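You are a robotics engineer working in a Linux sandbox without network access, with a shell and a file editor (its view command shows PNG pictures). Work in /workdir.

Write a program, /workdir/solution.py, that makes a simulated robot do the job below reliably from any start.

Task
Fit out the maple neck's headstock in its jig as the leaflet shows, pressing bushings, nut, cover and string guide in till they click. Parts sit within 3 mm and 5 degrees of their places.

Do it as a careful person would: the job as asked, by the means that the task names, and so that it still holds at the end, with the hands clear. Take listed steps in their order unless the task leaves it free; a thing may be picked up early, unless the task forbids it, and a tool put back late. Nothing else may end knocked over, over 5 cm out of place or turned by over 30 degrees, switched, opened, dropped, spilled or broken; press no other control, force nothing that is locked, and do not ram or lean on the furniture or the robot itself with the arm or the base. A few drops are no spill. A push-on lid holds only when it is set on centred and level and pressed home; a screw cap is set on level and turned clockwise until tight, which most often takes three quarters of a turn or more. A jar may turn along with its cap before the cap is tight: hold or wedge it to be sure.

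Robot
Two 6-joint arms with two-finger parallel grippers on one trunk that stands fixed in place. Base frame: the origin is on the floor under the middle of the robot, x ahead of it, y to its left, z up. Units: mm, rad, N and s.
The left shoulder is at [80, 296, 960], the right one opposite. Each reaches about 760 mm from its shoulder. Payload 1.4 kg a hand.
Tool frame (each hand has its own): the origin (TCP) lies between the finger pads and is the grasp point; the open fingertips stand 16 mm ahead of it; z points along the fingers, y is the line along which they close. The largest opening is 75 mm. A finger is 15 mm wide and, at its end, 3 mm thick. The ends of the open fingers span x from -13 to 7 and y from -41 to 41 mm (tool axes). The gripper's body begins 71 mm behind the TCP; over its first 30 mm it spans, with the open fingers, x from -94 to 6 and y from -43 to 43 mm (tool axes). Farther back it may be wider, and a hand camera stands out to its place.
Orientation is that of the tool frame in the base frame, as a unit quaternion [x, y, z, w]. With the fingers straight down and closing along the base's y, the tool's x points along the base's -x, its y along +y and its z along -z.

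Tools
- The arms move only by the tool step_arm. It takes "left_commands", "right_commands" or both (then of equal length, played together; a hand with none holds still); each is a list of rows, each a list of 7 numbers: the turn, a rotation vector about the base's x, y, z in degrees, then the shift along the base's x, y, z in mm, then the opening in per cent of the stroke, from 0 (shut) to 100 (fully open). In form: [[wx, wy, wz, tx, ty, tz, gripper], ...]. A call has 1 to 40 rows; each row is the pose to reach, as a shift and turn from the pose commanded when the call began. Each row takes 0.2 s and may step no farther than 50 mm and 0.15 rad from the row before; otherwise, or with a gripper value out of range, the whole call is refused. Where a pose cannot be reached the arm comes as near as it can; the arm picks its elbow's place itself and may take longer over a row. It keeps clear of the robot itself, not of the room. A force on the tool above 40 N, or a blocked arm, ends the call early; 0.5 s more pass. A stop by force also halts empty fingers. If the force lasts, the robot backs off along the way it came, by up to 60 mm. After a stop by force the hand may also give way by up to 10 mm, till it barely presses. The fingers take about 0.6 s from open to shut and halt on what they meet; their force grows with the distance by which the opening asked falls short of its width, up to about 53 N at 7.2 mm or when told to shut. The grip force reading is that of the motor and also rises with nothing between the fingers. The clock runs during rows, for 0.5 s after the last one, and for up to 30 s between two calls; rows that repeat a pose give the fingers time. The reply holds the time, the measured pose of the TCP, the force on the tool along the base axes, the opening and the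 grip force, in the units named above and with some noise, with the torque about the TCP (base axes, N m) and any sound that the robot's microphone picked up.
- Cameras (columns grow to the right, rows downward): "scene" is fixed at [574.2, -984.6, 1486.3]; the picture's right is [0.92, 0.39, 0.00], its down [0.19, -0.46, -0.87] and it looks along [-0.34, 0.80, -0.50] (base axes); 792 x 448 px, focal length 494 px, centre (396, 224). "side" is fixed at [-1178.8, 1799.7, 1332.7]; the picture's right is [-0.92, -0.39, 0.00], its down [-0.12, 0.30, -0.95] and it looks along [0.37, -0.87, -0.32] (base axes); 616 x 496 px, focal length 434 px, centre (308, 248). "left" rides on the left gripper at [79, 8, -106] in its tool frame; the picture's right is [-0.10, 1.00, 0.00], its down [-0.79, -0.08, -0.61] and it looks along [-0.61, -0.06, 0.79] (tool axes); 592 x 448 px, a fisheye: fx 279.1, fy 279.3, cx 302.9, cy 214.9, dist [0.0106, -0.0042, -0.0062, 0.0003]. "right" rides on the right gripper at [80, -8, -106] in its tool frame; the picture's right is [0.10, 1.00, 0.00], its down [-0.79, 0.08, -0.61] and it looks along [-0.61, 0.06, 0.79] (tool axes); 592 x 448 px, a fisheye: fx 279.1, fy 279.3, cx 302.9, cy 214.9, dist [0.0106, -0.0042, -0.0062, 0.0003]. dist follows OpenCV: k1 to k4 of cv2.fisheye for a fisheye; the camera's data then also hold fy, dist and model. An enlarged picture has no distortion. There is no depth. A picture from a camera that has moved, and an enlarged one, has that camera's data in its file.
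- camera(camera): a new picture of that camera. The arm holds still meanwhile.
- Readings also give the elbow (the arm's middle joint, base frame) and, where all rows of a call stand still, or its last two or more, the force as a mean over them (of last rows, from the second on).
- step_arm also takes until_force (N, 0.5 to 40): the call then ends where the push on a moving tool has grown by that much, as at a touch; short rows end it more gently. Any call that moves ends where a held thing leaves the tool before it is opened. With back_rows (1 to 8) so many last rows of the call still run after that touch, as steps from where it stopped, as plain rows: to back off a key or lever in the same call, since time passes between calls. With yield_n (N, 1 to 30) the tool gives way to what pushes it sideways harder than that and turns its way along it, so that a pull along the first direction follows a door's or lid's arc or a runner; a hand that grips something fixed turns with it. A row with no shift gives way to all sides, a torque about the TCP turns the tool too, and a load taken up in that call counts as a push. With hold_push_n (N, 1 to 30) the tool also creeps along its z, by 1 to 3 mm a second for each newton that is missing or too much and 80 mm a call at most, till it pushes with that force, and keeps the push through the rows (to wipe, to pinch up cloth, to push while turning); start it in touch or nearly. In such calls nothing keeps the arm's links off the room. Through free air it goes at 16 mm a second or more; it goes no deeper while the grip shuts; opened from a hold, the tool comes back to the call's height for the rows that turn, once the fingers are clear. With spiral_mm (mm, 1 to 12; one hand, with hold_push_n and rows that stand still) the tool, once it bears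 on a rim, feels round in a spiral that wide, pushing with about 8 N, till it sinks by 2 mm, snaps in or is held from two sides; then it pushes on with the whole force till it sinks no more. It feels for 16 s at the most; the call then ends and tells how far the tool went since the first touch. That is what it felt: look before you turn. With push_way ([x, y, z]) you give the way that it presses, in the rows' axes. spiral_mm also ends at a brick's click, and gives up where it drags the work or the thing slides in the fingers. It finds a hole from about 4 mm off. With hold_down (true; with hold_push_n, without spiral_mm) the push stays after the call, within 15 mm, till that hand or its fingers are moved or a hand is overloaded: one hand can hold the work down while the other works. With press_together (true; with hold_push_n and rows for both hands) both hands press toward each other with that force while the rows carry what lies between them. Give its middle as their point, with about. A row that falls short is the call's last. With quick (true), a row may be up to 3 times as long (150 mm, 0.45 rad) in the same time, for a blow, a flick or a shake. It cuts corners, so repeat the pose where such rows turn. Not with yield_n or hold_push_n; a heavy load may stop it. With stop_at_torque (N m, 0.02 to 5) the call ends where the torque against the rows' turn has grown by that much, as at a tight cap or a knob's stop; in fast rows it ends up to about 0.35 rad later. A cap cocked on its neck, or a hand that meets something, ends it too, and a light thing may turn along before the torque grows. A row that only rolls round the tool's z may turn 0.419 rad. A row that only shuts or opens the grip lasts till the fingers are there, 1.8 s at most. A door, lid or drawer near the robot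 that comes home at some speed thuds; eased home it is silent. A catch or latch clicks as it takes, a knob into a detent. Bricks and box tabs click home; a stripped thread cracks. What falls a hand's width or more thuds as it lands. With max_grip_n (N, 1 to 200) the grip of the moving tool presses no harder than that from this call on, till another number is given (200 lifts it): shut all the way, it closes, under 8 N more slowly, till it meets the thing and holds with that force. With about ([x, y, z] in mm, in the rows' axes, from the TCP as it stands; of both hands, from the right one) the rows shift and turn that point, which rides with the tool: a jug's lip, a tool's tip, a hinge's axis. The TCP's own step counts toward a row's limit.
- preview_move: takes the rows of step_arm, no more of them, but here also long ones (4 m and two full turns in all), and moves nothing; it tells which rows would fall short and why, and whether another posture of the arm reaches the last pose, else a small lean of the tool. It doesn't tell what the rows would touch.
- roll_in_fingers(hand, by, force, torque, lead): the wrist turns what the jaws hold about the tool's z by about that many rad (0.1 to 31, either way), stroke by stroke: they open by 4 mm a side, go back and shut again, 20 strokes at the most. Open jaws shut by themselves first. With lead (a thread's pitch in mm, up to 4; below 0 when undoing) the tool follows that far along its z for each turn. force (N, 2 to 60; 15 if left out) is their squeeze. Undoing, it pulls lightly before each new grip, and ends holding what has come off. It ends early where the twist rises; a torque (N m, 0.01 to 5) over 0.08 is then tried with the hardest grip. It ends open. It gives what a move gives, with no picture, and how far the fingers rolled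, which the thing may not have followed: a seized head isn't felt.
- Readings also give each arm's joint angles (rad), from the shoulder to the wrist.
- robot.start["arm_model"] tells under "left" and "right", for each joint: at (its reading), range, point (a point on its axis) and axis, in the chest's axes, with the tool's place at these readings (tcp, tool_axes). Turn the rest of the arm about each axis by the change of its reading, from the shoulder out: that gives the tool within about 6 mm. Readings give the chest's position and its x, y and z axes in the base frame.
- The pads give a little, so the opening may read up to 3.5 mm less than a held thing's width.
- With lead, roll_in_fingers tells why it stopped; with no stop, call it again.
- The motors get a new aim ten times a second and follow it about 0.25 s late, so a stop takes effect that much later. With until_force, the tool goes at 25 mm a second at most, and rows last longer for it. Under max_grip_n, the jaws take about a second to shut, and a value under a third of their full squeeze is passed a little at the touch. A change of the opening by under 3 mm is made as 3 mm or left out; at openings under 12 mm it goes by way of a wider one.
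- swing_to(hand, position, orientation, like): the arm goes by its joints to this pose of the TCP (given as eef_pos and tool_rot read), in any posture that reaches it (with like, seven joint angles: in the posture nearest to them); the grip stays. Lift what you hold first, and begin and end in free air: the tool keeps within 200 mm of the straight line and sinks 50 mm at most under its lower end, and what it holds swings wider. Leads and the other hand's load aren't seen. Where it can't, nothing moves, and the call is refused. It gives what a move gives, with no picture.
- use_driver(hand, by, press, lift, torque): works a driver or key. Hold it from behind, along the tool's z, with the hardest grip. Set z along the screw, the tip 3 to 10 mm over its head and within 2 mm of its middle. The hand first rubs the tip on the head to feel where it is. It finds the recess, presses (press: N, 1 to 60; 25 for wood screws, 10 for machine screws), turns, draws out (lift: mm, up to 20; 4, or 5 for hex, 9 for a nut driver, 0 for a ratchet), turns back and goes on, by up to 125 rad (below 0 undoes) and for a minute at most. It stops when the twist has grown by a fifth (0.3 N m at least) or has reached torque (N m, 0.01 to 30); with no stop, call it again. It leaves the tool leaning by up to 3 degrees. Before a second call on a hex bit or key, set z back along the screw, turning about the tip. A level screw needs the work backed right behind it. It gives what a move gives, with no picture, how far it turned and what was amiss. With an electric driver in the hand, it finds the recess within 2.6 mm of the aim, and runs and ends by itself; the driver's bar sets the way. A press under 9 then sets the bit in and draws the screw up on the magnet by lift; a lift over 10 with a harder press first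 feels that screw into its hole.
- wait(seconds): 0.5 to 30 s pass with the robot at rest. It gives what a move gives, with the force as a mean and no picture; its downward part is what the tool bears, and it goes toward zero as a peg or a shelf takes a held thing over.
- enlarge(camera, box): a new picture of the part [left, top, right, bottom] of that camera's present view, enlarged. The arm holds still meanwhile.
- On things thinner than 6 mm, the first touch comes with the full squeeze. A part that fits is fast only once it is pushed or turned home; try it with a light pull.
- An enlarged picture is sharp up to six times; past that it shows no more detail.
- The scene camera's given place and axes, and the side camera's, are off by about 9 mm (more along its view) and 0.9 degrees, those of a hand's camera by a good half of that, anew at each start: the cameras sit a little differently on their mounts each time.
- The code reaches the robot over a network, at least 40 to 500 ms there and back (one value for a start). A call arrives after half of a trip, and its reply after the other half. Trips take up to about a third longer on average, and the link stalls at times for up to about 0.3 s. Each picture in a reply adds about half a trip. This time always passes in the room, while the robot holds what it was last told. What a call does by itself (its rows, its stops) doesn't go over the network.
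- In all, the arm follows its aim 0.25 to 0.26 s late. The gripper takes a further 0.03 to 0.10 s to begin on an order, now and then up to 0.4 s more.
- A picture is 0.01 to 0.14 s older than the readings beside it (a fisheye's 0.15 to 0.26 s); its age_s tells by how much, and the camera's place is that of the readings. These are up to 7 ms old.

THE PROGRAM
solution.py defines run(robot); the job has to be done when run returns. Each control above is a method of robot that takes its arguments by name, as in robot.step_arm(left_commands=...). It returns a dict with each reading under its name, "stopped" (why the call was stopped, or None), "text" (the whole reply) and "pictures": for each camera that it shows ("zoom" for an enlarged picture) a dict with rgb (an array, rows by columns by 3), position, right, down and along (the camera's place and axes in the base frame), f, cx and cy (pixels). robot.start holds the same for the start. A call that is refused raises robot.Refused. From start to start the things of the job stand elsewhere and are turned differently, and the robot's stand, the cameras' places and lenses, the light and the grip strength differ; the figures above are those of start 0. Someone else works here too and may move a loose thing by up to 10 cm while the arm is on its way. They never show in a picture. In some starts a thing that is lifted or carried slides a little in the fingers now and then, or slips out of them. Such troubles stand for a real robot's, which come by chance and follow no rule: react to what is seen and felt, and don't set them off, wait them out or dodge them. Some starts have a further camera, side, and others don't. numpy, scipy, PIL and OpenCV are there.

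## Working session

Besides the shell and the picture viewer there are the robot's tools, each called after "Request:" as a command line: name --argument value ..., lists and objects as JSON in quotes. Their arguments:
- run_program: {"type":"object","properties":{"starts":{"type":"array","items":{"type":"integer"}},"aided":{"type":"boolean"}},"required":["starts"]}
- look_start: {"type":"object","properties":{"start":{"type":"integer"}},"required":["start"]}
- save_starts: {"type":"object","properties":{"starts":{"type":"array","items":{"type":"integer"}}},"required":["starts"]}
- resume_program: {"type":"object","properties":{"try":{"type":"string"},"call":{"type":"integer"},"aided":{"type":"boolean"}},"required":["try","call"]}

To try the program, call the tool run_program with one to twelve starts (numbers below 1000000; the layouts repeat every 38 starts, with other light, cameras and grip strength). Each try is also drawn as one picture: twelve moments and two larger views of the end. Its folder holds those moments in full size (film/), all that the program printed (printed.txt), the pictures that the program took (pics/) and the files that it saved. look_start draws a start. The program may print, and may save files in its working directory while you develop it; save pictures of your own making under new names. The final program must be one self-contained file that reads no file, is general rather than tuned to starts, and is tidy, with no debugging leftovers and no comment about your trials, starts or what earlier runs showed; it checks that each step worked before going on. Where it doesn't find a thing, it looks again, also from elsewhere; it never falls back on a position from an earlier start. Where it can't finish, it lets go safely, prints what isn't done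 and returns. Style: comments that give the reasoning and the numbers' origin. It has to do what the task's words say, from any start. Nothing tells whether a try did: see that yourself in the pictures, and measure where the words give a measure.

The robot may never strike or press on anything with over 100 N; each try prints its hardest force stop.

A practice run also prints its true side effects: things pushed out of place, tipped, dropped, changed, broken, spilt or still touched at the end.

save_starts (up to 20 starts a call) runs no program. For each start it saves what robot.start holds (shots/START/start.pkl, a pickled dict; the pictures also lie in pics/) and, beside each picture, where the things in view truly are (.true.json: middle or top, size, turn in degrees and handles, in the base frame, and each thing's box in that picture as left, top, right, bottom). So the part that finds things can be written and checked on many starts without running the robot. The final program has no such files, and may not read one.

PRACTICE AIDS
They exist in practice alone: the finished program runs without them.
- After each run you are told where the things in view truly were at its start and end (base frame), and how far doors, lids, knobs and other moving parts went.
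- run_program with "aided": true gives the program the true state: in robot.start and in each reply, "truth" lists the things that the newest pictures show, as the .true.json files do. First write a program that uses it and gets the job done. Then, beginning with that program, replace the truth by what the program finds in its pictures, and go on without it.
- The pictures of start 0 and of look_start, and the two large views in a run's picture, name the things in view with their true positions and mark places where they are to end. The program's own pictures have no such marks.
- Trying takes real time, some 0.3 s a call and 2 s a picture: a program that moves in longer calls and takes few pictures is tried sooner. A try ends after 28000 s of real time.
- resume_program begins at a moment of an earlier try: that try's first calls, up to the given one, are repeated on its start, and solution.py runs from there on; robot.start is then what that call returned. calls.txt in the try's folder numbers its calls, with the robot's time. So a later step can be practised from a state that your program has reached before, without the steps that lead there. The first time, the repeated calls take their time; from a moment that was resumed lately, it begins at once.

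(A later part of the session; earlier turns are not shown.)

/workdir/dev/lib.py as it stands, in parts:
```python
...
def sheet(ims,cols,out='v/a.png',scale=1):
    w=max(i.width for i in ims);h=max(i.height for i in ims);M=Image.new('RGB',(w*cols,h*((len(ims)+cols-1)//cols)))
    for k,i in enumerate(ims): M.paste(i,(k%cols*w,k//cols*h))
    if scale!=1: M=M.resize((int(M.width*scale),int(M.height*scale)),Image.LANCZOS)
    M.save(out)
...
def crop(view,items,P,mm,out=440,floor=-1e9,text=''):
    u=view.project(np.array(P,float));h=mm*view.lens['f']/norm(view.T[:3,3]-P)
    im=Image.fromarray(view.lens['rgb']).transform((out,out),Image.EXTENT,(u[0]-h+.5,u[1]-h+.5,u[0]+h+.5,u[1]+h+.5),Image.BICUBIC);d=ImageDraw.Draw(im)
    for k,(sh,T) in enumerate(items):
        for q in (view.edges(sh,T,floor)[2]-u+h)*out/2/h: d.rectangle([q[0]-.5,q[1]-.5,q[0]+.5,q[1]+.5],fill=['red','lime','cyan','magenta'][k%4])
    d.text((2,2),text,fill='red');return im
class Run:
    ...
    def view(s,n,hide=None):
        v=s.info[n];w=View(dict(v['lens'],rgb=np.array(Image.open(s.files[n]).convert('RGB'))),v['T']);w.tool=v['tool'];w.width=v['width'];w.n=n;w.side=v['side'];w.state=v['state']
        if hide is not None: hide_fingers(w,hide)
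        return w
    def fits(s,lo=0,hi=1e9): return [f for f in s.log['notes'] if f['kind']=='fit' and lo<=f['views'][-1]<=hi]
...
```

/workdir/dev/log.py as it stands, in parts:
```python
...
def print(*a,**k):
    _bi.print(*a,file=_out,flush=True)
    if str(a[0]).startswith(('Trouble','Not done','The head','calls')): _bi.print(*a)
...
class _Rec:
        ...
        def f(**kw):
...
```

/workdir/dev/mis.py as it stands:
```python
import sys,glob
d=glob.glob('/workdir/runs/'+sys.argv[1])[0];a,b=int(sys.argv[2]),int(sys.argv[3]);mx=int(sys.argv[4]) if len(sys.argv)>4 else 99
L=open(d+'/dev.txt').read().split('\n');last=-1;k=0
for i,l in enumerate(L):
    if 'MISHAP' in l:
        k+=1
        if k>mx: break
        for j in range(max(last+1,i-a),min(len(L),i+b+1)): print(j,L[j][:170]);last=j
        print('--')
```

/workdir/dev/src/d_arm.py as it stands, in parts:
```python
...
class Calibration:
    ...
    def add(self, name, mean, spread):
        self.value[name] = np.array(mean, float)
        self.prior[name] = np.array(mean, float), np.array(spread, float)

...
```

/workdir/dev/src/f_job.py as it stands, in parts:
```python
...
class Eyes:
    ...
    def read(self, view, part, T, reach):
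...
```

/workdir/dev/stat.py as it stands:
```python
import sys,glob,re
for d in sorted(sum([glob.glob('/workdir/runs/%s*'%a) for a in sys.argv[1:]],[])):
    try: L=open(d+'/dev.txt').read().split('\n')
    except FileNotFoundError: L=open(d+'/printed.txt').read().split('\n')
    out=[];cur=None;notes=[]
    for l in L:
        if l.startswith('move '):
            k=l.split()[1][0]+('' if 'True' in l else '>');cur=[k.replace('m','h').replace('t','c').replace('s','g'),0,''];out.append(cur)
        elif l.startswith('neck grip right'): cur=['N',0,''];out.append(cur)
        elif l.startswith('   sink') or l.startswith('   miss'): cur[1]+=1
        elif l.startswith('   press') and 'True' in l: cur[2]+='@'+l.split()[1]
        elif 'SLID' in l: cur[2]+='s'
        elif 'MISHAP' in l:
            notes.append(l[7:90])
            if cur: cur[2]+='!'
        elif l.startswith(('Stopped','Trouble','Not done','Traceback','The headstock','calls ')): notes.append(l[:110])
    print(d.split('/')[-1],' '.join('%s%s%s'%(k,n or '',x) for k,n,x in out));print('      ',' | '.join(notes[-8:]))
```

Request:
run_program --starts '[64,65,66,67,68,69,96,97,98,99,100,101]' --aided true

```text
start 64: the program ran to its end; ended at 1491 s after 665 calls; force stops 0; side effects: none; picture: runs/061_start64/film.png
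truly, at the start (base frame, mm): fretted maple neck middle [330.0, -48.0, 753.0], turned -90.0 degrees; gold machine head middle [405.0, -233.0, 760.0], turned -44.0 degrees; gold machine head middle [469.0, -128.0, 764.0], turned -49.0 degrees; gold machine head middle [268.0, 81.0, 760.0], turned 3.0 degrees; gold machine head middle [421.0, -311.0, 760.0], turned 26.0 degrees; gold machine head middle [434.0, -410.0, 760.0], turned -56.0 degrees; gold machine head middle [299.0, -448.0, 760.0], turned 153.0 degrees; gold bushing middle [416.0, 295.0, 757.0], turned -94.0 degrees; gold bushing middle [425.0, 263.0, 757.0], turned -90.0 degrees; gold bushing middle [430.0, 231.0, 757.0], turned -90.0 degrees; gold bushing middle [435.0, 195.0, 757.0], turned -81.0 degrees; gold bushing middle [422.0, 159.0, 757.0], turned -106.0 degrees; gold bushing middle [427.0, 127.0, 757.0], turned -89.0 degrees; truss rod cover middle [425.0, 65.0, 753.0], turned -90.0 degrees; silver string guide middle [425.0, 23.0, 753.0], turned -90.0 degrees; white string nut middle [425.0, -13.0, 757.0], turned -90.0 degrees
truly, at the end (base frame, mm): fretted maple neck middle [525.0, -47.0, 784.0], turned -90.0 degrees; gold machine head middle [560.0, -302.0, 777.0], turned -90.0 degrees; gold machine head middle [492.0, -340.0, 777.0], turned 90.0 degrees; gold machine head middle [560.0, -264.0, 777.0], turned -90.0 degrees; gold machine head middle [491.0, -265.0, 777.0], turned 90.0 degrees; gold machine head middle [560.0, -340.0, 777.0], turned -90.0 degrees; gold machine head middle [491.0, -302.0, 777.0], turned 90.0 degrees; gold bushing middle [504.0, -302.0, 783.0], turned 178.0 degrees; gold bushing middle [504.0, -264.0, 783.0], turned -150.0 degrees; gold bushing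 middle [504.0, -340.0, 783.0], turned 150.0 degrees; gold bushing middle [546.0, -340.0, 783.0], turned -153.0 degrees; gold bushing middle [546.0, -302.0, 783.0], turned 176.0 degrees; gold bushing middle [546.0, -264.0, 783.0], turned -118.0 degrees; truss rod cover middle [525.0, -226.0, 783.0], turned -90.0 degrees; silver string guide middle [525.0, -283.0, 786.0], turned -150.0 degrees; white string nut middle [525.0, -187.0, 797.0], turned -90.0 degrees
The headstock is fitted out.
calls 665 pics 153 real 1183 s cpu 119 s

start 65: the program ran to its end; ended at 1331 s after 729 calls; force stops 0; side effects: none; picture: runs/061_start65/film.png
truly, at the start (base frame, mm): fretted maple neck middle [320.0, -18.0, 753.0], turned -88.0 degrees; gold machine head middle [422.0, -43.0, 760.0], turned -89.0 degrees; gold machine head middle [406.0, -95.0, 760.0], turned -176.0 degrees; gold machine head middle [439.0, -193.0, 760.0], turned -57.0 degrees; gold machine head middle [437.0, -293.0, 760.0], turned 61.0 degrees; gold machine head middle [301.0, -401.0, 760.0], turned -93.0 degrees; gold machine head middle [409.0, -401.0, 760.0], turned 101.0 degrees; gold bushing middle [439.0, 297.0, 757.0], turned -92.0 degrees; gold bushing middle [415.0, 260.0, 757.0], turned -94.0 degrees; gold bushing middle [414.0, 221.0, 757.0], turned -82.0 degrees; gold bushing middle [417.0, 185.0, 757.0], turned -89.0 degrees; gold bushing middle [425.0, 152.0, 757.0], turned -90.0 degrees; gold bushing middle [430.0, 108.0, 757.0], turned -92.0 degrees; truss rod cover middle [425.0, 65.0, 753.0], turned -90.0 degrees; silver string guide middle [425.0, 23.0, 753.0], turned -90.0 degrees; white string nut middle [425.0, -13.0, 757.0], turned -90.0 degrees
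truly, at the end (base frame, mm): fretted maple neck middle [525.0, -47.0, 784.0], turned -90.0 degrees; gold machine head middle [559.0, -341.0, 777.0], turned -90.0 degrees; gold machine head middle [491.0, -341.0, 777.0], turned 90.0 degrees; gold machine head middle [559.0, -265.0, 777.0], turned -90.0 degrees; gold machine head middle [491.0, -265.0, 777.0], turned 90.0 degrees; gold machine head middle [559.0, -303.0, 777.0], turned -90.0 degrees; gold machine head middle [491.0, -303.0, 777.0], turned 90.0 degrees; gold bushing middle [546.0, -340.0, 783.0], turned 149.0 degrees; gold bushing middle [504.0, -264.0, 783.0], turned 145.0 degrees; gold bushing middle [504.0, -340.0, 783.0], turned 127.0 degrees; gold bushing middle [504.0, -302.0, 783.0], turned 151.0 degrees; gold bushing middle [546.0, -302.0, 783.0], turned -160.0 degrees; gold bushing middle [546.0, -264.0, 783.0], turned 163.0 degrees; truss rod cover middle [525.0, -226.0, 783.0], turned -90.0 degrees; silver string guide middle [525.0, -283.0, 786.0], turned -135.0 degrees; white string nut middle [525.0, -187.0, 797.0], turned -90.0 degrees
The headstock is fitted out.
calls 729 pics 159 real 1142 s cpu 101 s

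start 66: the program ran to its end; ended at 1563 s after 776 calls; force stops 0; side effects: none; picture: runs/061_start66/film.png
truly, at the start (base frame, mm): fretted maple neck middle [426.0, 6.0, 753.0], turned -91.0 degrees; gold machine head middle [522.0, -57.0, 760.0], turned -146.0 degrees; gold machine head middle [504.0, -130.0, 760.0], turned 153.0 degrees; gold machine head middle [630.0, -410.0, 760.0], turned 65.0 degrees; gold machine head middle [533.0, -210.0, 760.0], turned 169.0 degrees; gold machine head middle [521.0, -339.0, 760.0], turned 78.0 degrees; gold machine head middle [454.0, -428.0, 760.0], turned 90.0 degrees; gold bushing middle [535.0, 303.0, 757.0], turned -93.0 degrees; gold bushing middle [525.0, 263.0, 757.0], turned -90.0 degrees; gold bushing middle [528.0, 233.0, 757.0], turned -85.0 degrees; gold bushing middle [537.0, 194.0, 757.0], turned -94.0 degrees; gold bushing middle [537.0, 158.0, 757.0], turned -87.0 degrees; gold bushing middle [537.0, 113.0, 757.0], turned -90.0 degrees; truss rod cover middle [525.0, 65.0, 753.0], turned -90.0 degrees; white string nut middle [525.0, -13.0, 757.0], turned -90.0 degrees; black lead middle [440.0, -545.0, 743.0]
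truly, at the end (base frame, mm): fretted maple neck middle [625.0, -47.0, 784.0], turned -90.0 degrees; gold machine head middle [659.0, -265.0, 777.0], turned -90.0 degrees; gold machine head middle [659.0, -341.0, 777.0], turned -90.0 degrees; gold machine head middle [591.0, -341.0, 777.0], turned 90.0 degrees; gold machine head middle [659.0, -303.0, 777.0], turned -90.0 degrees; gold machine head middle [591.0, -265.0, 777.0], turned 90.0 degrees; gold machine head middle [591.0, -303.0, 777.0], turned 90.0 degrees; gold bushing middle [645.0, -264.0, 783.0], turned -155.0 degrees; gold bushing middle [645.0, -340.0, 783.0], turned -152.0 degrees; gold bushing middle [603.0, -264.0, 783.0], turned 156.0 degrees; gold bushing middle [645.0, -302.0, 783.0], turned 158.0 degrees; gold bushing middle [603.0, -302.0, 783.0], turned -176.0 degrees; gold bushing middle [603.0, -340.0, 783.0], turned -165.0 degrees; truss rod cover middle [624.0, -226.0, 783.0], turned -89.0 degrees; silver string guide middle [624.0, -283.0, 786.0], turned -120.0 degrees; white string nut middle [625.0, -187.0, 797.0], turned -90.0 degrees
The headstock is fitted out.
calls 776 pics 165 real 1265 s cpu 117 s

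start 67: the program ran to its end; ended at 1524 s after 794 calls; force stops 0; side effects: none; picture: runs/061_start67/film.png
truly, at the start (base frame, mm): fretted maple neck middle [383.0, -2.0, 753.0], turned -91.0 degrees; gold machine head middle [487.0, -83.0, 760.0], turned 139.0 degrees; gold machine head middle [464.0, -291.0, 760.0], turned 84.0 degrees; gold machine head middle [512.0, -157.0, 760.0], turned 7.0 degrees; gold machine head middle [468.0, -237.0, 760.0], turned -84.0 degrees; gold machine head middle [617.0, -404.0, 760.0], turned -34.0 degrees; gold machine head middle [480.0, -367.0, 760.0], turned 29.0 degrees; gold bushing middle [483.0, 299.0, 757.0], turned -84.0 degrees; gold bushing middle [475.0, 263.0, 757.0], turned -90.0 degrees; gold bushing middle [475.0, 226.0, 757.0], turned -90.0 degrees; gold bushing middle [475.0, 189.0, 757.0], turned -90.0 degrees; gold bushing middle [483.0, 151.0, 757.0], turned -94.0 degrees; gold bushing middle [469.0, 106.0, 757.0], turned -76.0 degrees; truss rod cover middle [475.0, 65.0, 753.0], turned -90.0 degrees; silver string guide middle [475.0, 23.0, 753.0], turned -90.0 degrees; white string nut middle [475.0, -13.0, 757.0], turned -90.0 degrees
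truly, at the end (base frame, mm): fretted maple neck middle [575.0, -47.0, 784.0], turned -90.0 degrees; gold machine head middle [541.0, -302.0, 777.0], turned 90.0 degrees; gold machine head middle [541.0, -265.0, 777.0], turned 90.0 degrees; gold machine head middle [610.0, -302.0, 777.0], turned -90.0 degrees; gold machine head middle [609.0, -264.0, 777.0], turned -90.0 degrees; gold machine head middle [542.0, -340.0, 777.0], turned 90.0 degrees; gold machine head middle [610.0, -340.0, 777.0], turned -90.0 degrees; gold bushing middle [597.0, -302.0, 783.0], turned 141.0 degrees; gold bushing middle [555.0, -340.0, 783.0], turned 105.0 degrees; gold bushing middle [554.0, -264.0, 783.0], turned -150.0 degrees; gold bushing middle [597.0, -340.0, 783.0], turned 150.0 degrees; gold bushing middle [555.0, -302.0, 783.0], turned 133.0 degrees; gold bushing middle [596.0, -264.0, 783.0], turned -77.0 degrees; truss rod cover middle [575.0, -226.0, 783.0], turned -90.0 degrees; silver string guide middle [576.0, -283.0, 786.0], turned 151.0 degrees; white string nut middle [575.0, -187.0, 797.0], turned -90.0 degrees
The headstock is fitted out.
calls 794 pics 171 real 1256 s cpu 146 s

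start 68: the program ran to its end; ended at 1507 s after 785 calls; force stops 0; side effects: none; picture: runs/061_start68/film.png
truly, at the start (base frame, mm): fretted maple neck middle [376.0, 63.0, 753.0], turned -90.0 degrees; gold machine head middle [479.0, -59.0, 760.0], turned -61.0 degrees; gold machine head middle [472.0, 36.0, 760.0], turned 106.0 degrees; gold machine head middle [519.0, -269.0, 760.0], turned 9.0 degrees; gold machine head middle [458.0, -346.0, 760.0], turned -111.0 degrees; gold machine head middle [476.0, -133.0, 760.0], turned -118.0 degrees; gold machine head middle [504.0, -213.0, 760.0], turned -72.0 degrees; gold bushing middle [464.0, 404.0, 757.0], turned -90.0 degrees; gold bushing middle [467.0, 360.0, 757.0], turned -101.0 degrees; gold bushing middle [482.0, 324.0, 757.0], turned -93.0 degrees; gold bushing middle [467.0, 283.0, 757.0], turned -91.0 degrees; gold bushing middle [483.0, 247.0, 757.0], turned -89.0 degrees; gold bushing middle [479.0, 205.0, 757.0], turned -94.0 degrees; truss rod cover middle [475.0, 165.0, 753.0], turned -90.0 degrees; silver string guide middle [475.0, 123.0, 753.0], turned -90.0 degrees; white string nut middle [475.0, 92.0, 757.0], turned -91.0 degrees
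truly, at the end (base frame, mm): fretted maple neck middle [575.0, 53.0, 784.0], turned -90.0 degrees; gold machine head middle [609.0, -203.0, 777.0], turned -90.0 degrees; gold machine head middle [541.0, -241.0, 777.0], turned 90.0 degrees; gold machine head middle [541.0, -165.0, 777.0], turned 90.0 degrees; gold machine head middle [609.0, -165.0, 777.0], turned -90.0 degrees; gold machine head middle [541.0, -203.0, 777.0], turned 90.0 degrees; gold machine head middle [609.0, -241.0, 777.0], turned -90.0 degrees; gold bushing middle [554.0, -164.0, 783.0], turned -165.0 degrees; gold bushing middle [596.0, -202.0, 783.0], turned 154.0 degrees; gold bushing middle [596.0, -164.0, 783.0], turned 147.0 degrees; gold bushing middle [554.0, -202.0, 783.0], turned -179.0 degrees; gold bushing middle [596.0, -240.0, 783.0], turned -120.0 degrees; gold bushing middle [554.0, -240.0, 783.0], turned -76.0 degrees; truss rod cover middle [575.0, -126.0, 783.0], turned -90.0 degrees; silver string guide middle [575.0, -183.0, 786.0], turned -123.0 degrees; white string nut middle [575.0, -87.0, 797.0], turned -90.0 degrees
The headstock is fitted out.
calls 785 pics 168 real 1223 s cpu 123 s

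start 69: the program ran to its end; ended at 1357 s after 713 calls; force stops 0; side effects: none; picture: runs/061_start69/film.png
truly, at the start (base frame, mm): fretted maple neck middle [376.0, -79.0, 753.0], turned -91.0 degrees; gold machine head middle [464.0, -146.0, 760.0], turned 51.0 degrees; gold machine head middle [472.0, -217.0, 760.0], turned -114.0 degrees; gold machine head middle [470.0, -356.0, 760.0], turned -7.0 degrees; gold machine head middle [467.0, -302.0, 760.0], turned -95.0 degrees; gold machine head middle [569.0, -455.0, 760.0], turned -116.0 degrees; gold machine head middle [505.0, -434.0, 760.0], turned -156.0 degrees; gold bushing middle [465.0, 246.0, 757.0], turned -97.0 degrees; gold bushing middle [465.0, 208.0, 757.0], turned -92.0 degrees; gold bushing middle [470.0, 169.0, 757.0], turned -85.0 degrees; gold bushing middle [463.0, 134.0, 757.0], turned -84.0 degrees; gold bushing middle [475.0, 102.0, 757.0], turned -90.0 degrees; gold bushing middle [463.0, 70.0, 757.0], turned -95.0 degrees; truss rod cover middle [475.0, 15.0, 753.0], turned -90.0 degrees; silver string guide middle [475.0, -27.0, 753.0], turned -90.0 degrees; white string nut middle [475.0, -63.0, 757.0], turned -90.0 degrees
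truly, at the end (base frame, mm): fretted maple neck middle [574.0, -98.0, 784.0], turned -90.0 degrees; gold machine head middle [541.0, -315.0, 777.0], turned 90.0 degrees; gold machine head middle [609.0, -391.0, 777.0], turned -90.0 degrees; gold machine head middle [541.0, -353.0, 777.0], turned 90.0 degrees; gold machine head middle [609.0, -315.0, 777.0], turned -90.0 degrees; gold machine head middle [609.0, -353.0, 777.0], turned -90.0 degrees; gold machine head middle [541.0, -391.0, 777.0], turned 90.0 degrees; gold bushing middle [553.0, -315.0, 783.0], turned 156.0 degrees; gold bushing middle [553.0, -353.0, 783.0], turned 149.0 degrees; gold bushing middle [553.0, -391.0, 783.0], turned 172.0 degrees; gold bushing middle [595.0, -391.0, 783.0], turned -131.0 degrees; gold bushing middle [595.0, -353.0, 783.0], turned -150.0 degrees; gold bushing middle [595.0, -315.0, 783.0], turned 22.0 degrees; truss rod cover middle [574.0, -277.0, 783.0], turned -90.0 degrees; silver string guide middle [574.0, -334.0, 786.0], turned -119.0 degrees; white string nut middle [574.0, -238.0, 797.0], turned -90.0 degrees
The headstock is fitted out.
calls 713 pics 156 real 1098 s cpu 96 s

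start 96: the program ran to its end; ended at 1549 s after 770 calls; force stops 0; side effects: none; picture: runs/061_start96/film.png
truly, at the start (base frame, mm): fretted maple neck middle [410.0, -37.0, 753.0], turned -91.0 degrees; gold machine head middle [551.0, -12.0, 760.0], turned -78.0 degrees; gold machine head middle [505.0, -76.0, 760.0], turned -123.0 degrees; gold machine head middle [566.0, -109.0, 760.0], turned 163.0 degrees; gold machine head middle [643.0, -373.0, 760.0], turned 127.0 degrees; gold machine head middle [492.0, -177.0, 760.0], turned -30.0 degrees; gold machine head middle [526.0, -321.0, 760.0], turned -105.0 degrees; gold bushing middle [517.0, 353.0, 757.0], turned -94.0 degrees; gold bushing middle [537.0, 316.0, 757.0], turned -86.0 degrees; gold bushing middle [512.0, 275.0, 757.0], turned -91.0 degrees; gold bushing middle [533.0, 234.0, 757.0], turned -93.0 degrees; gold bushing middle [525.0, 202.0, 757.0], turned -90.0 degrees; gold bushing middle [536.0, 165.0, 757.0], turned -94.0 degrees; truss rod cover middle [525.0, 115.0, 753.0], turned -90.0 degrees; white string nut middle [525.0, 37.0, 757.0], turned -90.0 degrees
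truly, at the end (base frame, mm): fretted maple neck middle [624.0, 2.0, 784.0], turned -90.0 degrees; gold machine head middle [659.0, -253.0, 777.0], turned -90.0 degrees; gold machine head middle [591.0, -253.0, 777.0], turned 90.0 degrees; gold machine head middle [591.0, -215.0, 777.0], turned 90.0 degrees; gold machine head middle [591.0, -291.0, 777.0], turned 90.0 degrees; gold machine head middle [659.0, -291.0, 777.0], turned -90.0 degrees; gold machine head middle [659.0, -215.0, 777.0], turned -90.0 degrees; gold bushing middle [645.0, -253.0, 783.0], turned 179.0 degrees; gold bushing middle [645.0, -291.0, 783.0], turned -175.0 degrees; gold bushing middle [645.0, -215.0, 783.0], turned -167.0 degrees; gold bushing middle [603.0, -253.0, 783.0], turned -151.0 degrees; gold bushing middle [603.0, -215.0, 783.0], turned -165.0 degrees; gold bushing middle [603.0, -291.0, 783.0], turned -165.0 degrees; truss rod cover middle [624.0, -177.0, 783.0], turned -90.0 degrees; silver string guide middle [624.0, -234.0, 786.0], turned -135.0 degrees; white string nut middle [624.0, -138.0, 797.0], turned -90.0 degrees
The headstock is fitted out.
calls 770 pics 159 real 1220 s cpu 112 s

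start 97: the program ran to its end; ended at 1483 s after 789 calls; force stops 0; side effects: none; picture: runs/061_start97/film.png
truly, at the start (base frame, mm): fretted maple neck middle [315.0, 37.0, 753.0], turned -91.0 degrees; gold machine head middle [431.0, -23.0, 760.0], turned 107.0 degrees; gold machine head middle [421.0, -79.0, 760.0], turned -96.0 degrees; gold machine head middle [412.0, -129.0, 760.0], turned -81.0 degrees; gold machine head middle [357.0, -369.0, 760.0], turned 67.0 degrees; gold machine head middle [412.0, -242.0, 760.0], turned -111.0 degrees; gold machine head middle [523.0, -378.0, 760.0], turned -47.0 degrees; gold bushing middle [422.0, 357.0, 757.0], turned -86.0 degrees; gold bushing middle [425.0, 313.0, 757.0], turned -90.0 degrees; gold bushing middle [414.0, 277.0, 757.0], turned -85.0 degrees; gold bushing middle [414.0, 242.0, 757.0], turned -90.0 degrees; gold bushing middle [420.0, 195.0, 757.0], turned -83.0 degrees; gold bushing middle [436.0, 153.0, 757.0], turned -93.0 degrees; truss rod cover middle [425.0, 115.0, 753.0], turned -90.0 degrees; silver string guide middle [425.0, 73.0, 753.0], turned -90.0 degrees; white string nut middle [425.0, 37.0, 757.0], turned -90.0 degrees
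truly, at the end (base frame, mm): fretted maple neck middle [524.0, 3.0, 784.0], turned -90.0 degrees; gold machine head middle [491.0, -253.0, 777.0], turned 90.0 degrees; gold machine head middle [559.0, -291.0, 777.0], turned -90.0 degrees; gold machine head middle [559.0, -215.0, 777.0], turned -90.0 degrees; gold machine head middle [491.0, -215.0, 777.0], turned 90.0 degrees; gold machine head middle [559.0, -253.0, 777.0], turned -90.0 degrees; gold machine head middle [491.0, -291.0, 777.0], turned 90.0 degrees; gold bushing middle [503.0, -290.0, 783.0], turned -118.0 degrees; gold bushing middle [545.0, -214.0, 783.0], turned -180.0 degrees; gold bushing middle [545.0, -252.0, 783.0], turned -173.0 degrees; gold bushing middle [545.0, -290.0, 783.0], turned -128.0 degrees; gold bushing middle [503.0, -252.0, 783.0], turned -170.0 degrees; gold bushing middle [503.0, -214.0, 783.0], turned -138.0 degrees; truss rod cover middle [524.0, -176.0, 783.0], turned -90.0 degrees; silver string guide middle [524.0, -233.0, 786.0], turned -135.0 degrees; white string nut middle [524.0, -138.0, 797.0], turned -90.0 degrees
The headstock is fitted out.
calls 789 pics 171 real 1221 s cpu 124 s

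start 98: the program ran to its end; ended at 1536 s after 748 calls; force stops 0; side effects: none; picture: runs/061_start98/film.png
truly, at the start (base frame, mm): fretted maple neck middle [371.0, 101.0, 753.0], turned -90.0 degrees; gold machine head middle [490.0, -141.0, 760.0], turned -74.0 degrees; gold machine head middle [468.0, -69.0, 760.0], turned 169.0 degrees; gold machine head middle [463.0, 75.0, 760.0], turned -146.0 degrees; gold machine head middle [493.0, 8.0, 760.0], turned -152.0 degrees; gold machine head middle [387.0, -286.0, 760.0], turned 102.0 degrees; gold machine head middle [570.0, -289.0, 760.0], turned -40.0 degrees; gold bushing middle [488.0, 446.0, 757.0], turned -87.0 degrees; gold bushing middle [483.0, 415.0, 757.0], turned -86.0 degrees; gold bushing middle [475.0, 376.0, 757.0], turned -90.0 degrees; gold bushing middle [475.0, 339.0, 757.0], turned -90.0 degrees; gold bushing middle [483.0, 299.0, 757.0], turned -82.0 degrees; gold bushing middle [477.0, 257.0, 757.0], turned -99.0 degrees; truss rod cover middle [475.0, 215.0, 753.0], turned -90.0 degrees; silver string guide middle [475.0, 173.0, 753.0], turned -90.0 degrees; white string nut middle [475.0, 137.0, 757.0], turned -90.0 degrees
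truly, at the end (base frame, mm): fretted maple neck middle [575.0, 103.0, 784.0], turned -90.0 degrees; gold machine head middle [609.0, -115.0, 777.0], turned -90.0 degrees; gold machine head middle [541.0, -153.0, 777.0], turned 90.0 degrees; gold machine head middle [541.0, -191.0, 777.0], turned 90.0 degrees; gold machine head middle [609.0, -191.0, 777.0], turned -90.0 degrees; gold machine head middle [541.0, -115.0, 777.0], turned 90.0 degrees; gold machine head middle [609.0, -153.0, 777.0], turned -90.0 degrees; gold bushing middle [554.0, -152.0, 783.0], turned 169.0 degrees; gold bushing middle [554.0, -114.0, 783.0], turned 155.0 degrees; gold bushing middle [596.0, -152.0, 783.0], turned -151.0 degrees; gold bushing middle [596.0, -190.0, 783.0], turned 180.0 degrees; gold bushing middle [596.0, -114.0, 783.0], turned -153.0 degrees; gold bushing middle [554.0, -190.0, 783.0], turned -155.0 degrees; truss rod cover middle [575.0, -76.0, 783.0], turned -90.0 degrees; silver string guide middle [575.0, -133.0, 786.0], turned -136.0 degrees; white string nut middle [575.0, -37.0, 797.0], turned -90.0 degrees
The headstock is fitted out.
calls 748 pics 161 real 1213 s cpu 114 s

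start 99: the program ran to its end; ended at 1621 s after 869 calls; force stops 0; side effects: none; picture: runs/061_start99/film.png
truly, at the start (base frame, mm): fretted maple neck middle [418.0, -69.0, 753.0], turned -89.0 degrees; gold machine head middle [508.0, -47.0, 760.0], turned -88.0 degrees; gold machine head middle [519.0, -3.0, 760.0], turned 97.0 degrees; gold machine head middle [535.0, -134.0, 760.0], turned 54.0 degrees; gold machine head middle [542.0, -216.0, 760.0], turned 116.0 degrees; gold machine head middle [558.0, -370.0, 760.0], turned -127.0 degrees; gold machine head middle [539.0, -277.0, 760.0], turned 138.0 degrees; gold bushing middle [535.0, 361.0, 757.0], turned -102.0 degrees; gold bushing middle [518.0, 319.0, 757.0], turned -96.0 degrees; gold bushing middle [533.0, 281.0, 757.0], turned -75.0 degrees; gold bushing middle [535.0, 247.0, 757.0], turned -94.0 degrees; gold bushing middle [534.0, 207.0, 757.0], turned -83.0 degrees; gold bushing middle [534.0, 155.0, 757.0], turned -83.0 degrees; truss rod cover middle [525.0, 115.0, 753.0], turned -90.0 degrees; silver string guide middle [525.0, 73.0, 753.0], turned -90.0 degrees; white string nut middle [525.0, 37.0, 757.0], turned -90.0 degrees
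truly, at the end (base frame, mm): fretted maple neck middle [625.0, 3.0, 784.0], turned -90.0 degrees; gold machine head middle [659.0, -253.0, 777.0], turned -90.0 degrees; gold machine head middle [591.0, -291.0, 777.0], turned 90.0 degrees; gold machine head middle [591.0, -253.0, 777.0], turned 90.0 degrees; gold machine head middle [591.0, -215.0, 777.0], turned 90.0 degrees; gold machine head middle [659.0, -215.0, 777.0], turned -90.0 degrees; gold machine head middle [659.0, -291.0, 777.0], turned -90.0 degrees; gold bushing middle [604.0, -214.0, 783.0], turned 165.0 degrees; gold bushing middle [646.0, -214.0, 783.0], turned 177.0 degrees; gold bushing middle [645.0, -252.0, 783.0], turned -166.0 degrees; gold bushing middle [645.0, -290.0, 783.0], turned 164.0 degrees; gold bushing middle [603.0, -252.0, 783.0], turned 159.0 degrees; gold bushing middle [603.0, -290.0, 783.0], turned -101.0 degrees; truss rod cover middle [625.0, -176.0, 783.0], turned -90.0 degrees; silver string guide middle [624.0, -233.0, 786.0], turned -121.0 degrees; white string nut middle [625.0, -138.0, 797.0], turned -90.0 degrees
The headstock is fitted out.
calls 869 pics 173 real 1295 s cpu 119 s

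start 100: the program ran to its end; ended at 1714 s after 762 calls; force stops 0; side effects: none; picture: runs/061_start100/film.png
truly, at the start (base frame, mm): fretted maple neck middle [314.0, 141.0, 753.0], turned -88.0 degrees; gold machine head middle [428.0, 45.0, 760.0], turned -93.0 degrees; gold machine head middle [438.0, -13.0, 760.0], turned -93.0 degrees; gold machine head middle [424.0, 85.0, 760.0], turned -86.0 degrees; gold machine head middle [323.0, -282.0, 760.0], turned -177.0 degrees; gold machine head middle [464.0, -90.0, 760.0], turned 151.0 degrees; gold machine head middle [414.0, -114.0, 760.0], turned 13.0 degrees; gold bushing middle [413.0, 449.0, 757.0], turned -85.0 degrees; gold bushing middle [416.0, 416.0, 757.0], turned -90.0 degrees; gold bushing middle [425.0, 376.0, 757.0], turned -90.0 degrees; gold bushing middle [436.0, 333.0, 757.0], turned -82.0 degrees; gold bushing middle [425.0, 302.0, 757.0], turned -90.0 degrees; gold bushing middle [420.0, 256.0, 757.0], turned -92.0 degrees; truss rod cover middle [425.0, 215.0, 753.0], turned -90.0 degrees; silver string guide middle [425.0, 173.0, 753.0], turned -90.0 degrees; white string nut middle [425.0, 137.0, 757.0], turned -90.0 degrees
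truly, at the end (base frame, mm): fretted maple neck middle [525.0, 103.0, 784.0], turned -90.0 degrees; gold machine head middle [559.0, -152.0, 777.0], turned -90.0 degrees; gold machine head middle [559.0, -114.0, 777.0], turned -90.0 degrees; gold machine head middle [491.0, -190.0, 777.0], turned 90.0 degrees; gold machine head middle [559.0, -190.0, 777.0], turned -90.0 degrees; gold machine head middle [491.0, -114.0, 777.0], turned 90.0 degrees; gold machine head middle [491.0, -152.0, 777.0], turned 90.0 degrees; gold bushing middle [505.0, -152.0, 783.0], turned 128.0 degrees; gold bushing middle [505.0, -114.0, 783.0], turned 150.0 degrees; gold bushing middle [547.0, -114.0, 783.0], turned 165.0 degrees; gold bushing middle [547.0, -190.0, 783.0], turned 155.0 degrees; gold bushing middle [547.0, -152.0, 783.0], turned 143.0 degrees; gold bushing middle [505.0, -190.0, 783.0], turned 104.0 degrees; truss rod cover middle [526.0, -76.0, 783.0], turned -89.0 degrees; silver string guide middle [526.0, -133.0, 786.0], turned -135.0 degrees; white string nut middle [526.0, -37.0, 797.0], turned -90.0 degrees
The headstock is fitted out.
calls 762 pics 169 real 1298 s cpu 127 s

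start 101: the program ran to its end; ended at 1514 s after 811 calls; force stops 0; side effects: none; picture: runs/061_start101/film.png
truly, at the start (base frame, mm): fretted maple neck middle [415.0, 14.0, 753.0], turned -90.0 degrees; gold machine head middle [513.0, -35.0, 760.0], turned -69.0 degrees; gold machine head middle [541.0, -87.0, 760.0], turned 102.0 degrees; gold machine head middle [532.0, -152.0, 760.0], turned -94.0 degrees; gold machine head middle [454.0, -348.0, 760.0], turned 111.0 degrees; gold machine head middle [496.0, -213.0, 760.0], turned -12.0 degrees; gold machine head middle [536.0, -350.0, 760.0], turned -104.0 degrees; gold bushing middle [534.0, 347.0, 757.0], turned -86.0 degrees; gold bushing middle [517.0, 307.0, 757.0], turned -86.0 degrees; gold bushing middle [536.0, 271.0, 757.0], turned -87.0 degrees; gold bushing middle [525.0, 239.0, 757.0], turned -90.0 degrees; gold bushing middle [538.0, 200.0, 757.0], turned -91.0 degrees; gold bushing middle [525.0, 165.0, 757.0], turned -74.0 degrees; truss rod cover middle [525.0, 115.0, 753.0], turned -90.0 degrees; silver string guide middle [525.0, 73.0, 753.0], turned -90.0 degrees; white string nut middle [525.0, 47.0, 757.0], turned -92.0 degrees
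truly, at the end (base frame, mm): fretted maple neck middle [624.0, 3.0, 784.0], turned -90.0 degrees; gold machine head middle [659.0, -291.0, 777.0], turned -90.0 degrees; gold machine head middle [591.0, -215.0, 777.0], turned 90.0 degrees; gold machine head middle [659.0, -253.0, 777.0], turned -90.0 degrees; gold machine head middle [591.0, -253.0, 777.0], turned 90.0 degrees; gold machine head middle [591.0, -291.0, 777.0], turned 90.0 degrees; gold machine head middle [659.0, -215.0, 777.0], turned -90.0 degrees; gold bushing middle [645.0, -290.0, 783.0], turned 168.0 degrees; gold bushing middle [603.0, -290.0, 783.0], turned -149.0 degrees; gold bushing middle [603.0, -252.0, 783.0], turned -176.0 degrees; gold bushing middle [603.0, -214.0, 783.0], turned -151.0 degrees; gold bushing middle [645.0, -252.0, 783.0], turned 117.0 degrees; gold bushing middle [645.0, -214.0, 783.0], turned -134.0 degrees; truss rod cover middle [624.0, -176.0, 783.0], turned -90.0 degrees; silver string guide middle [624.0, -233.0, 786.0], turned -133.0 degrees; white string nut middle [624.0, -137.0, 797.0], turned -90.0 degrees
The headstock is fitted out.
calls 811 pics 173 real 1223 s cpu 116 s
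```

```bash
cd /workdir; cp -r dev/src dev/src_old14; python3 dev/stat.py 061 | cut -c1-220; for d in runs/061_*; do echo -n "$(grep -c 'heard: snap' $d/dev.txt) "; done; echo; grep -h "wider" runs/061_*/dev.txt | wc -l; grep -h "   #" runs/061_*/dev.txt | sed 's/#[0-9]* //' | sed 's/[0-9.]\+/N/g' | cut -c1-140 | sort | uniq -c | sort -rn | head
```

```text
061_start100 h1 h1 h1 h1 h1 h1 N2 b> b1@19 b> b! b1@19 b> b1@19 b> b1@19 b> b2@25 b> b2@25 n1@19 c> c1@19 g1@9
       the bushing is no longer where it was | The headstock is fitted out. | calls 762 pics 169 real 1298 s cpu 127 s
061_start101 h1 h1 h1 h1 h1 h1 N4 b> b1@25 b> b! b1@19 b> b1@25 b> b2@19 b> b3@19 b> b1@25 n1@19 c> c1@14 g1@14
       the bushing is no longer where it was | The headstock is fitted out. | calls 811 pics 173 real 1223 s cpu 116 s
061_start64 h1 h1 h1 h1 h1 h1 N1 b1@19 b1@25 b> b2@19 b> b1@25 b> b1@25 b> b1@25 n1@19 c1@19 g1
       The headstock is fitted out. | calls 665 pics 153 real 1183 s cpu 119 s
061_start65 h1 h1 h1 h1 h1 h1 N4 b1@19 b1@19 b> b1@14 b> b1@19 b> b1@19 b> b2@19 n2@14 c1@14 g6
       The headstock is fitted out. | calls 729 pics 159 real 1142 s cpu 101 s
061_start66 h1 h1 h> h1 h1 h1 h1 N5 b> b2@19 b> b3@25 b> b1@25 b> b2@19 b> b1@19 b> b1@19 n2@14 c1@14 g1@14
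       The headstock is fitted out. | calls 776 pics 165 real 1265 s cpu 117 s
061_start67 h1 h1 h1 h1 h1 h1 N3 b! b1@19 b> b1@19 b> b1@25 b> b1@19 b> b1@25 b> b1@19 n1@9 c2@14 g! g1@14
       the bushing has turned in the fingers | the string guide sits too far askew in the fingers | The headstock is fitted out. | calls 794 pics 171 real 1256 s cpu 146 s
061_start68 h1 h1 h1 h1 h1 h1 N4 b> b! b1@25 b> b1@19 b> b1@19 b> b1@19 b> b1@25 b> b2@19 n2@14 c> c1@14 g3@14
       the bushing is no longer where it was | The headstock is fitted out. | calls 785 pics 168 real 1223 s cpu 123 s
061_start69 h1 h1 h1! h1 h1 h1 h1 N2 b! b1@19 b1@19 b1@19 b> b1@19 b> b2@25 b> b1@25 n1@9 c1@14 g1@14
       the right arm cannot reach [ 595. -398.  839.] | the bushing has turned in the fingers | The headstock is fitted out. | calls 713 pics 156 real 1098 s cpu 96 s
061_start96 h1 h1 h1 h1 h1 h1 N3 b> b1@25 b> b1@19 b> b2@19 b> b2@25 b> b2@25 b> b1@19 n2@14 c> c1@19 g1
       The headstock is fitted out. | calls 770 pics 159 real 1220 s cpu 112 s
061_start97 h1 h1 h1 h1 h2 h1 N1 b> b3@19 b> b1@19 b> b! b1@19 b> b3@19 b> b1@19 b> b3@19 n1@14 c1@14 g1
       the bushing is no longer where it was | The headstock is fitted out. | calls 789 pics 171 real 1221 s cpu 124 s
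061_start98 h1 h1 h1 h1 h1 h1 N3 b> b2@19 b> b2@19 b> b1@19 b> b2@19 b> b1@19 b> b1@19 n> n1@14 c> c1@14 g1@14
       The headstock is fitted out. | calls 748 pics 161 real 1213 s cpu 114 s
061_start99 h1 h1 h> h1 h1 h1 h1 N4 b> b2@25 b> b5@25 b> b1@25 b> b2@19 b> b2@19 b> b3@19 n1@19 c> c1@19 g1@14
       The headstock is fitted out. | calls 869 pics 173 real 1295 s cpu 119 s
9 9 9 9 9 9 9 9 9 9 9 9 
9
    102    heard: snap
      6    heard: snap | stopped in row N (right hand): the arm was blocked (hand on something outside); the commanded pose is now the measured one
      1    stopped in row N (right hand): the arm was blocked (hand on something outside); the commanded pose is now the measured one
```

```bash
cd /workdir && for s in 100 101 68 97; do echo == $s; python3 dev/mis.py 061_start$s 6 4 | cut -c1-150; done; for s in 67 69; do echo == $s; python3 dev/mis.py 061_start$s 6 3 | cut -c1-150; done
```

```text
== 100
220    land 2 [ 1.37 -0.13  1.27] [-1.3   0.09  0.65]
221    grip [-1.4  -0.45 -1.15] 12.9
222    held [-0.1   0.06 -0.08 -0.88  2.26 -0.  ] 0.94 100
223 move bushing [328.85 -12.52 739.57   0.     0.   -60.  ] cost 0.14 right [ 538.01 -161.96  778.65    0.05    0.15 -120.91] True tilt 10 lean 0
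224    see bushing [329.72  -3.85 739.57  -0.    -0.   -60.  ] 0.00 151
225    see bushing [329.46  -3.04 739.57   0.     0.   -60.  ] 0.00 163
226 MISHAP the bushing is no longer where it was
227 scan right [328.85 -12.52 740.  ] 10
228    hint [328.85 -12.52 746.  ] [([332.0, -1.0, 746.0], 180, 0.0), ([329.0, 1.0, 744.0], 0, 0.0)]
229    hint [363.85 -12.52 746.  ] [([352.0, -7.0, 746.0], 180, 0.0), ([350.0, 2.0, 744.0], 0, 0.0)]
230    hint [346.35  17.79 746.  ] [([331.0, -1.0, 746.0], 180, 0.0), ([350.0, 2.0, 744.0], 0, 0.0)]
--
== 101
226    land 2 [-0.96  1.12 -1.02] [ 0.78 -1.03  2.11]
227    grip [1.29 0.85 0.92] 12.9
228    held [ 0.82 -0.23  0.71 -0.87  2.18 -0.  ] 0.97 106
229 move bushing [391.41  -5.22 739.36   0.     0.   -30.  ] cost 0.85 right [ 631.43 -245.48  778.15    0.19   -0.06  -89.12] True tilt 30 lean 0
230    see bushing [388.39 -14.5  739.36   0.    -0.   -30.  ] 0.00 153
231    see bushing [390.82 -14.37 739.36  -0.     0.   -30.  ] 0.00 176
232 MISHAP the bushing is no longer where it was
233 scan right [391.41  -5.22 740.  ] 10
234    hint [391.41  -5.22 746.  ] [([372.0, -17.0, 746.0], 180, 0.0), ([379.0, -14.0, 744.0], 0, 0.0)]
235    hint [426.41  -5.22 746.  ] [([429.0, -22.0, 746.0], 180, 0.0), ([406.0, 6.0, 744.0], 0, 0.0)]
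236    hint [408.91  25.1  746.  ] [([424.0, 45.0, 746.0], 180, 0.07), ([424.0, 45.0, 744.0], 0, 0.06)]
--
== 68
189    land 3 [ 0.4  -1.44  0.75] [-0.51  0.22 -0.17]
190    grip [-0.5  -1.43 -0.71] 13.1
191    held [ 0.81 -0.06  0.68 -1.03  2.24 -0.  ] 0.99 109
192 move bushing [358.31   2.72 739.48   0.     0.   -45.  ] cost 0.37 right [ 588.55 -184.92  777.98    0.05    0.18  -91.51] True tilt 20 lean 0
193    see bushing [355.06  12.11 739.48  -0.    -0.   -45.  ] 0.00 153
194    see bushing [356.42  -5.75 739.48  -0.     0.   -45.  ] 0.00 176
195 MISHAP the bushing is no longer where it was
196 scan left [358.31   2.72 740.  ] 10
197    hint [358.31   2.72 746.  ] [([377.0, -12.0, 746.0], 180, 0.0), ([365.0, -17.0, 744.0], 0, 0.0)]
198    hint [393.31   2.72 746.  ] [([382.0, 3.0, 746.0], 180, 0.0), ([393.0, 0.0, 744.0], 0, 0.0)]
199    see bushing [395.72  44.07 740.     0.02  -0.01  -0.  ] 0.90 156
--
== 97
284    land 2 [ 0.19  0.62 -0.01] [-0.97  0.32 -0.25]
285    grip [-0.05  0.64  0.01] 12.8
286    held [ 0.3  -0.1   0.26  0.09  2.39 -0.  ] 0.98 105
287 move bushing [314.86   0.09 739.15   0.     0.   -30.  ] cost 0.22 right [ 565.36 -270.94  777.61    0.29   -0.07  -72.44] True tilt 15 lean 0
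288    see bushing [314.57   6.32 739.15  -0.    -0.   -30.  ] 0.00 151
289    see bushing [315.91  -9.5  739.15  -0.    -0.   -30.  ] 0.00 171
290 MISHAP the bushing is no longer where it was
291 scan left [314.86   0.09 740.  ] 10
292    hint [314.86   0.09 746.  ] [([297.0, -20.0, 746.0], 180, 0.0), ([333.0, 14.0, 744.0], 0, 0.0)]
293    hint [349.86   0.09 746.  ] [([353.0, -18.0, 746.0], 180, 0.0), ([369.0, -14.0, 744.0], 0, 0.0)]
294    hint [332.36  30.4  746.  ] [([346.0, 50.0, 746.0], 180, 0.1), ([332.0, 45.0, 744.0], 0, 0.0)]
--
== 67
186 == checkpoint 3 call 248
187 move bushing [458.92 111.36 751.82  -0.01   0.     1.05] cost 0.70 right [ 592.21 -257.61  778.32    0.16   -0.07  -58.83] True tilt 25 lean 0
188    see bushing [459.47 112.72 751.8    0.02   0.01   1.05] 0.95 157
189    land 3 [ 1.03  0.22 -0.77] [-3.28 -3.5  -2.86]
190    grip [-0.45 -0.59  1.07] 13.3
191    held [ 1.04  0.56  1.74  0.43 -0.2   0.  ] 0.37 113
192 MISHAP the bushing has turned in the fingers
193    held [ 0.79  0.79  1.76 -0.48 -1.32 -0.06] 0.34 116
194 scan right [ 452.2  -253.56  740.  ] 10
195    see bushing [ 451.79 -250.9   739.99    0.01   -0.03    0.  ] 0.95 174
--
458 move string guide [466.46  28.16 743.83   0.     0.03   1.05] cost 0.13 right [ 571.6  -277.03  777.03    0.15   -0.09  -43.83] True tilt 15 lean 
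459    see string guide [466.65  29.61 743.83  -0.     0.04   1.05] 0.81 167
460    land 3 [-1.22 -1.13 -0.7 ] [-3.5  -1.45 -2.24]
461    grip [1.79 0.1  0.22] 10.5
462    held [ 0.95  0.89  1.41  4.11 -8.47 -0.19] 0.57 98
463    base [ 0.84  1.33 -0.2  -0.05  0.11  0.05] 1.00 60
464 MISHAP the string guide sits too far askew in the fingers
465    held [ 0.68  0.82  0.88 -5.87  5.03 -0.  ] 0.93 109
466 scan right [ 456.44 -277.29  740.  ] 10
467    hint [ 456.44 -277.29  746.  ] [([456.0, -277.0, 748.0], 0, 0.93), ([468.0, -275.0, 744.0], 77, 0.5)]
--
== 69
76    land 1 [-0.26 -0.04  0.34] [0. 0. 0.]
77    land   [ 2.74 -2.43  1.66] [-5.65 -5.72  0.08]
78    touch  [ 1.57 -1.53 -2.35] [-5.53 -5.5  -0.02]
79    slide  [ 0.42  0.25 -3.68] [-5.84 -5.66 -0.22]
80    right  [-0.05  0.63 -4.51] [-0.27  0.05 -0.17]
81    sink   [ 0.01  0.33 -4.61] [-0.07  0.25 -0.02]
82 MISHAP the right arm cannot reach [ 595. -398.  839.]
83    see machine head [ 595.26 -398.6   756.86    0.08   -0.12   -0.3 ] 0.91 187
84 move machine head [ 595.26 -398.6   756.86    0.08   -0.12   -0.3 ] cost 0.49 right [ 595.31 -398.36  756.84   -0.02   -0.07   -0.67] True tilt 20 
85    see machine head [ 594.91 -398.14  756.87    0.01   -0.04   -0.14] 0.88 161
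--
194 == checkpoint 3 call 256
195 move bushing [468.41  64.03 751.74  -0.03  -0.    -0.67] cost 0.65 right [ 595.23 -322.56  778.62    0.13   -0.02   -0.69] True tilt 25 lean 0
196    see bushing [469.43  64.43 751.71  -0.05  -0.04  -0.67] 0.96 157
197    land 5 [-0.66 -0.03 -0.96] [-2.68 -1.96 -3.49]
198    grip [ 1.01 -0.05  0.58] 13.2
199    held [ 0.85 -0.29  1.33  2.81 -6.29 -0.06] 0.37 120
200 MISHAP the bushing has turned in the fingers
201    held [ 0.56  0.06  0.9  -0.71 -0.66  0.  ] 0.38 122
202 scan right [ 456.83 -311.28  740.  ] 10
203    see bushing [ 455.87 -311.51  739.99    0.01   -0.03    0.  ] 0.96 170
--
```

```bash
cd /workdir && grep -h "MISHAP\|^Trouble" runs/05[4-9]_*/dev.txt runs/061_*/dev.txt | sed 's/\[.*\]//' | sort | uniq -c | sort -rn; grep "cannot reach" runs/05[4-9]_*/dev.txt runs/057_*/printed.txt runs/061_*/dev.txt | cut -c1-150; sed -n 68,76p runs/061_start69/dev.txt | cut -c1-170; cat > dev/t_turn.py <<'E'
exec(open('/workdir/dev/q.py').read())
ims=[]
for d in ('061_start67','061_start69'):
    r=Run('runs/'+d);F=r.fits();seen=set()
    for i,g in enumerate(F):
        if g['shape'] in('BUSHING','GUIDE') and g['a'] and tuple(g['a'][0][:4])==(0.7,0.7,0.7,0.06) and g['a'][1]==2.5 and g['views'][0] not in seen:
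            seen.add(g['views'][0])
            best=max(f['support'] for f in r.fits(g['views'][0],g['views'][0]) if f['shape']==g['shape'])
            if best<0.65:
                v=r.view(g['views'][0],1.5);print(d,v.n,best,v.width)
                ims.append(crop(v,[(globals()[g['shape']],g['T0'])],g['T0'][:3,3]+(0,0,5),18,300,text=d[4:]+' %d'%v.n))
sheet(ims[:8],4)
E
python3 dev/t_turn.py
```

```text
      8 MISHAP the bushing sits too far askew in the fingers
      7 MISHAP the bushing is no longer where it was
      5 Trouble with the nut: no nut is to be found where the hands can take it.
      3 MISHAP the string guide sits too far askew in the fingers
      2 MISHAP the string guide does not go in
      2 MISHAP the bushing has turned in the fingers
      1 MISHAP the truss rod cover is no longer where it was
      1 MISHAP the truss rod cover does not go in
      1 MISHAP the right hand is kept from its place
      1 MISHAP the right arm cannot reach 
      1 MISHAP the nut does not stand in its hole
      1 MISHAP the machine head has turned in the fingers
      1 MISHAP the bushing is not well in the fingers
      1 MISHAP the bushing does not go in
runs/057_start21/printed.txt:Trouble with the machine heads: the right arm cannot reach [ 559. -274.  844.].
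runs/057_start25/printed.txt:Trouble with the bushings: the left arm cannot reach [414. -25. 830.].
runs/057_start25/printed.txt:Trouble with the string guide: the right arm cannot reach [ 605. -228.  843.].
runs/061_start69/dev.txt:MISHAP the right arm cannot reach [ 595. -398.  839.]
   sink   [-0.35 -0.04 -5.36] [ 0.29  0.3  -0.18]
   line [-0.3  -0.44  0.27  0.04  0.04  0.  ] 0.98 413
   seated machine head [-0.23 -0.43  0.11  0.01 -0.12  0.18] 0.77 186
move machine head [ 460.98 -217.64  739.99    0.08    0.1   -25.24] cost 0.35 right [ 595.31 -398.36  756.84   -0.02   -0.07   -0.67] True tilt 20 lean 0
   see machine head [ 461.5  -217.37  739.99   -0.      0.03  -24.95] 0.77 228
   land 1 [-0.88 -0.48  0.26] [0. 0. 0.]
   grip [ 0.47 -0.8  -0.45] 4.5
   held [-0.18  0.23 -0.23 -0.63 -4.02 -1.54] 0.96 101
   base [-0.31 -0.25  0.01 -0.04 -0.03 -0.01] 0.98 152
061_start67 258 0.37168141592920356 13.3
061_start67 261 0.35344827586206895 13.3
061_start67 734 0.5714285714285714 10.5
061_start69 268 0.39344262295081966 13.2
061_start69 271 0.42857142857142855 13.2
```

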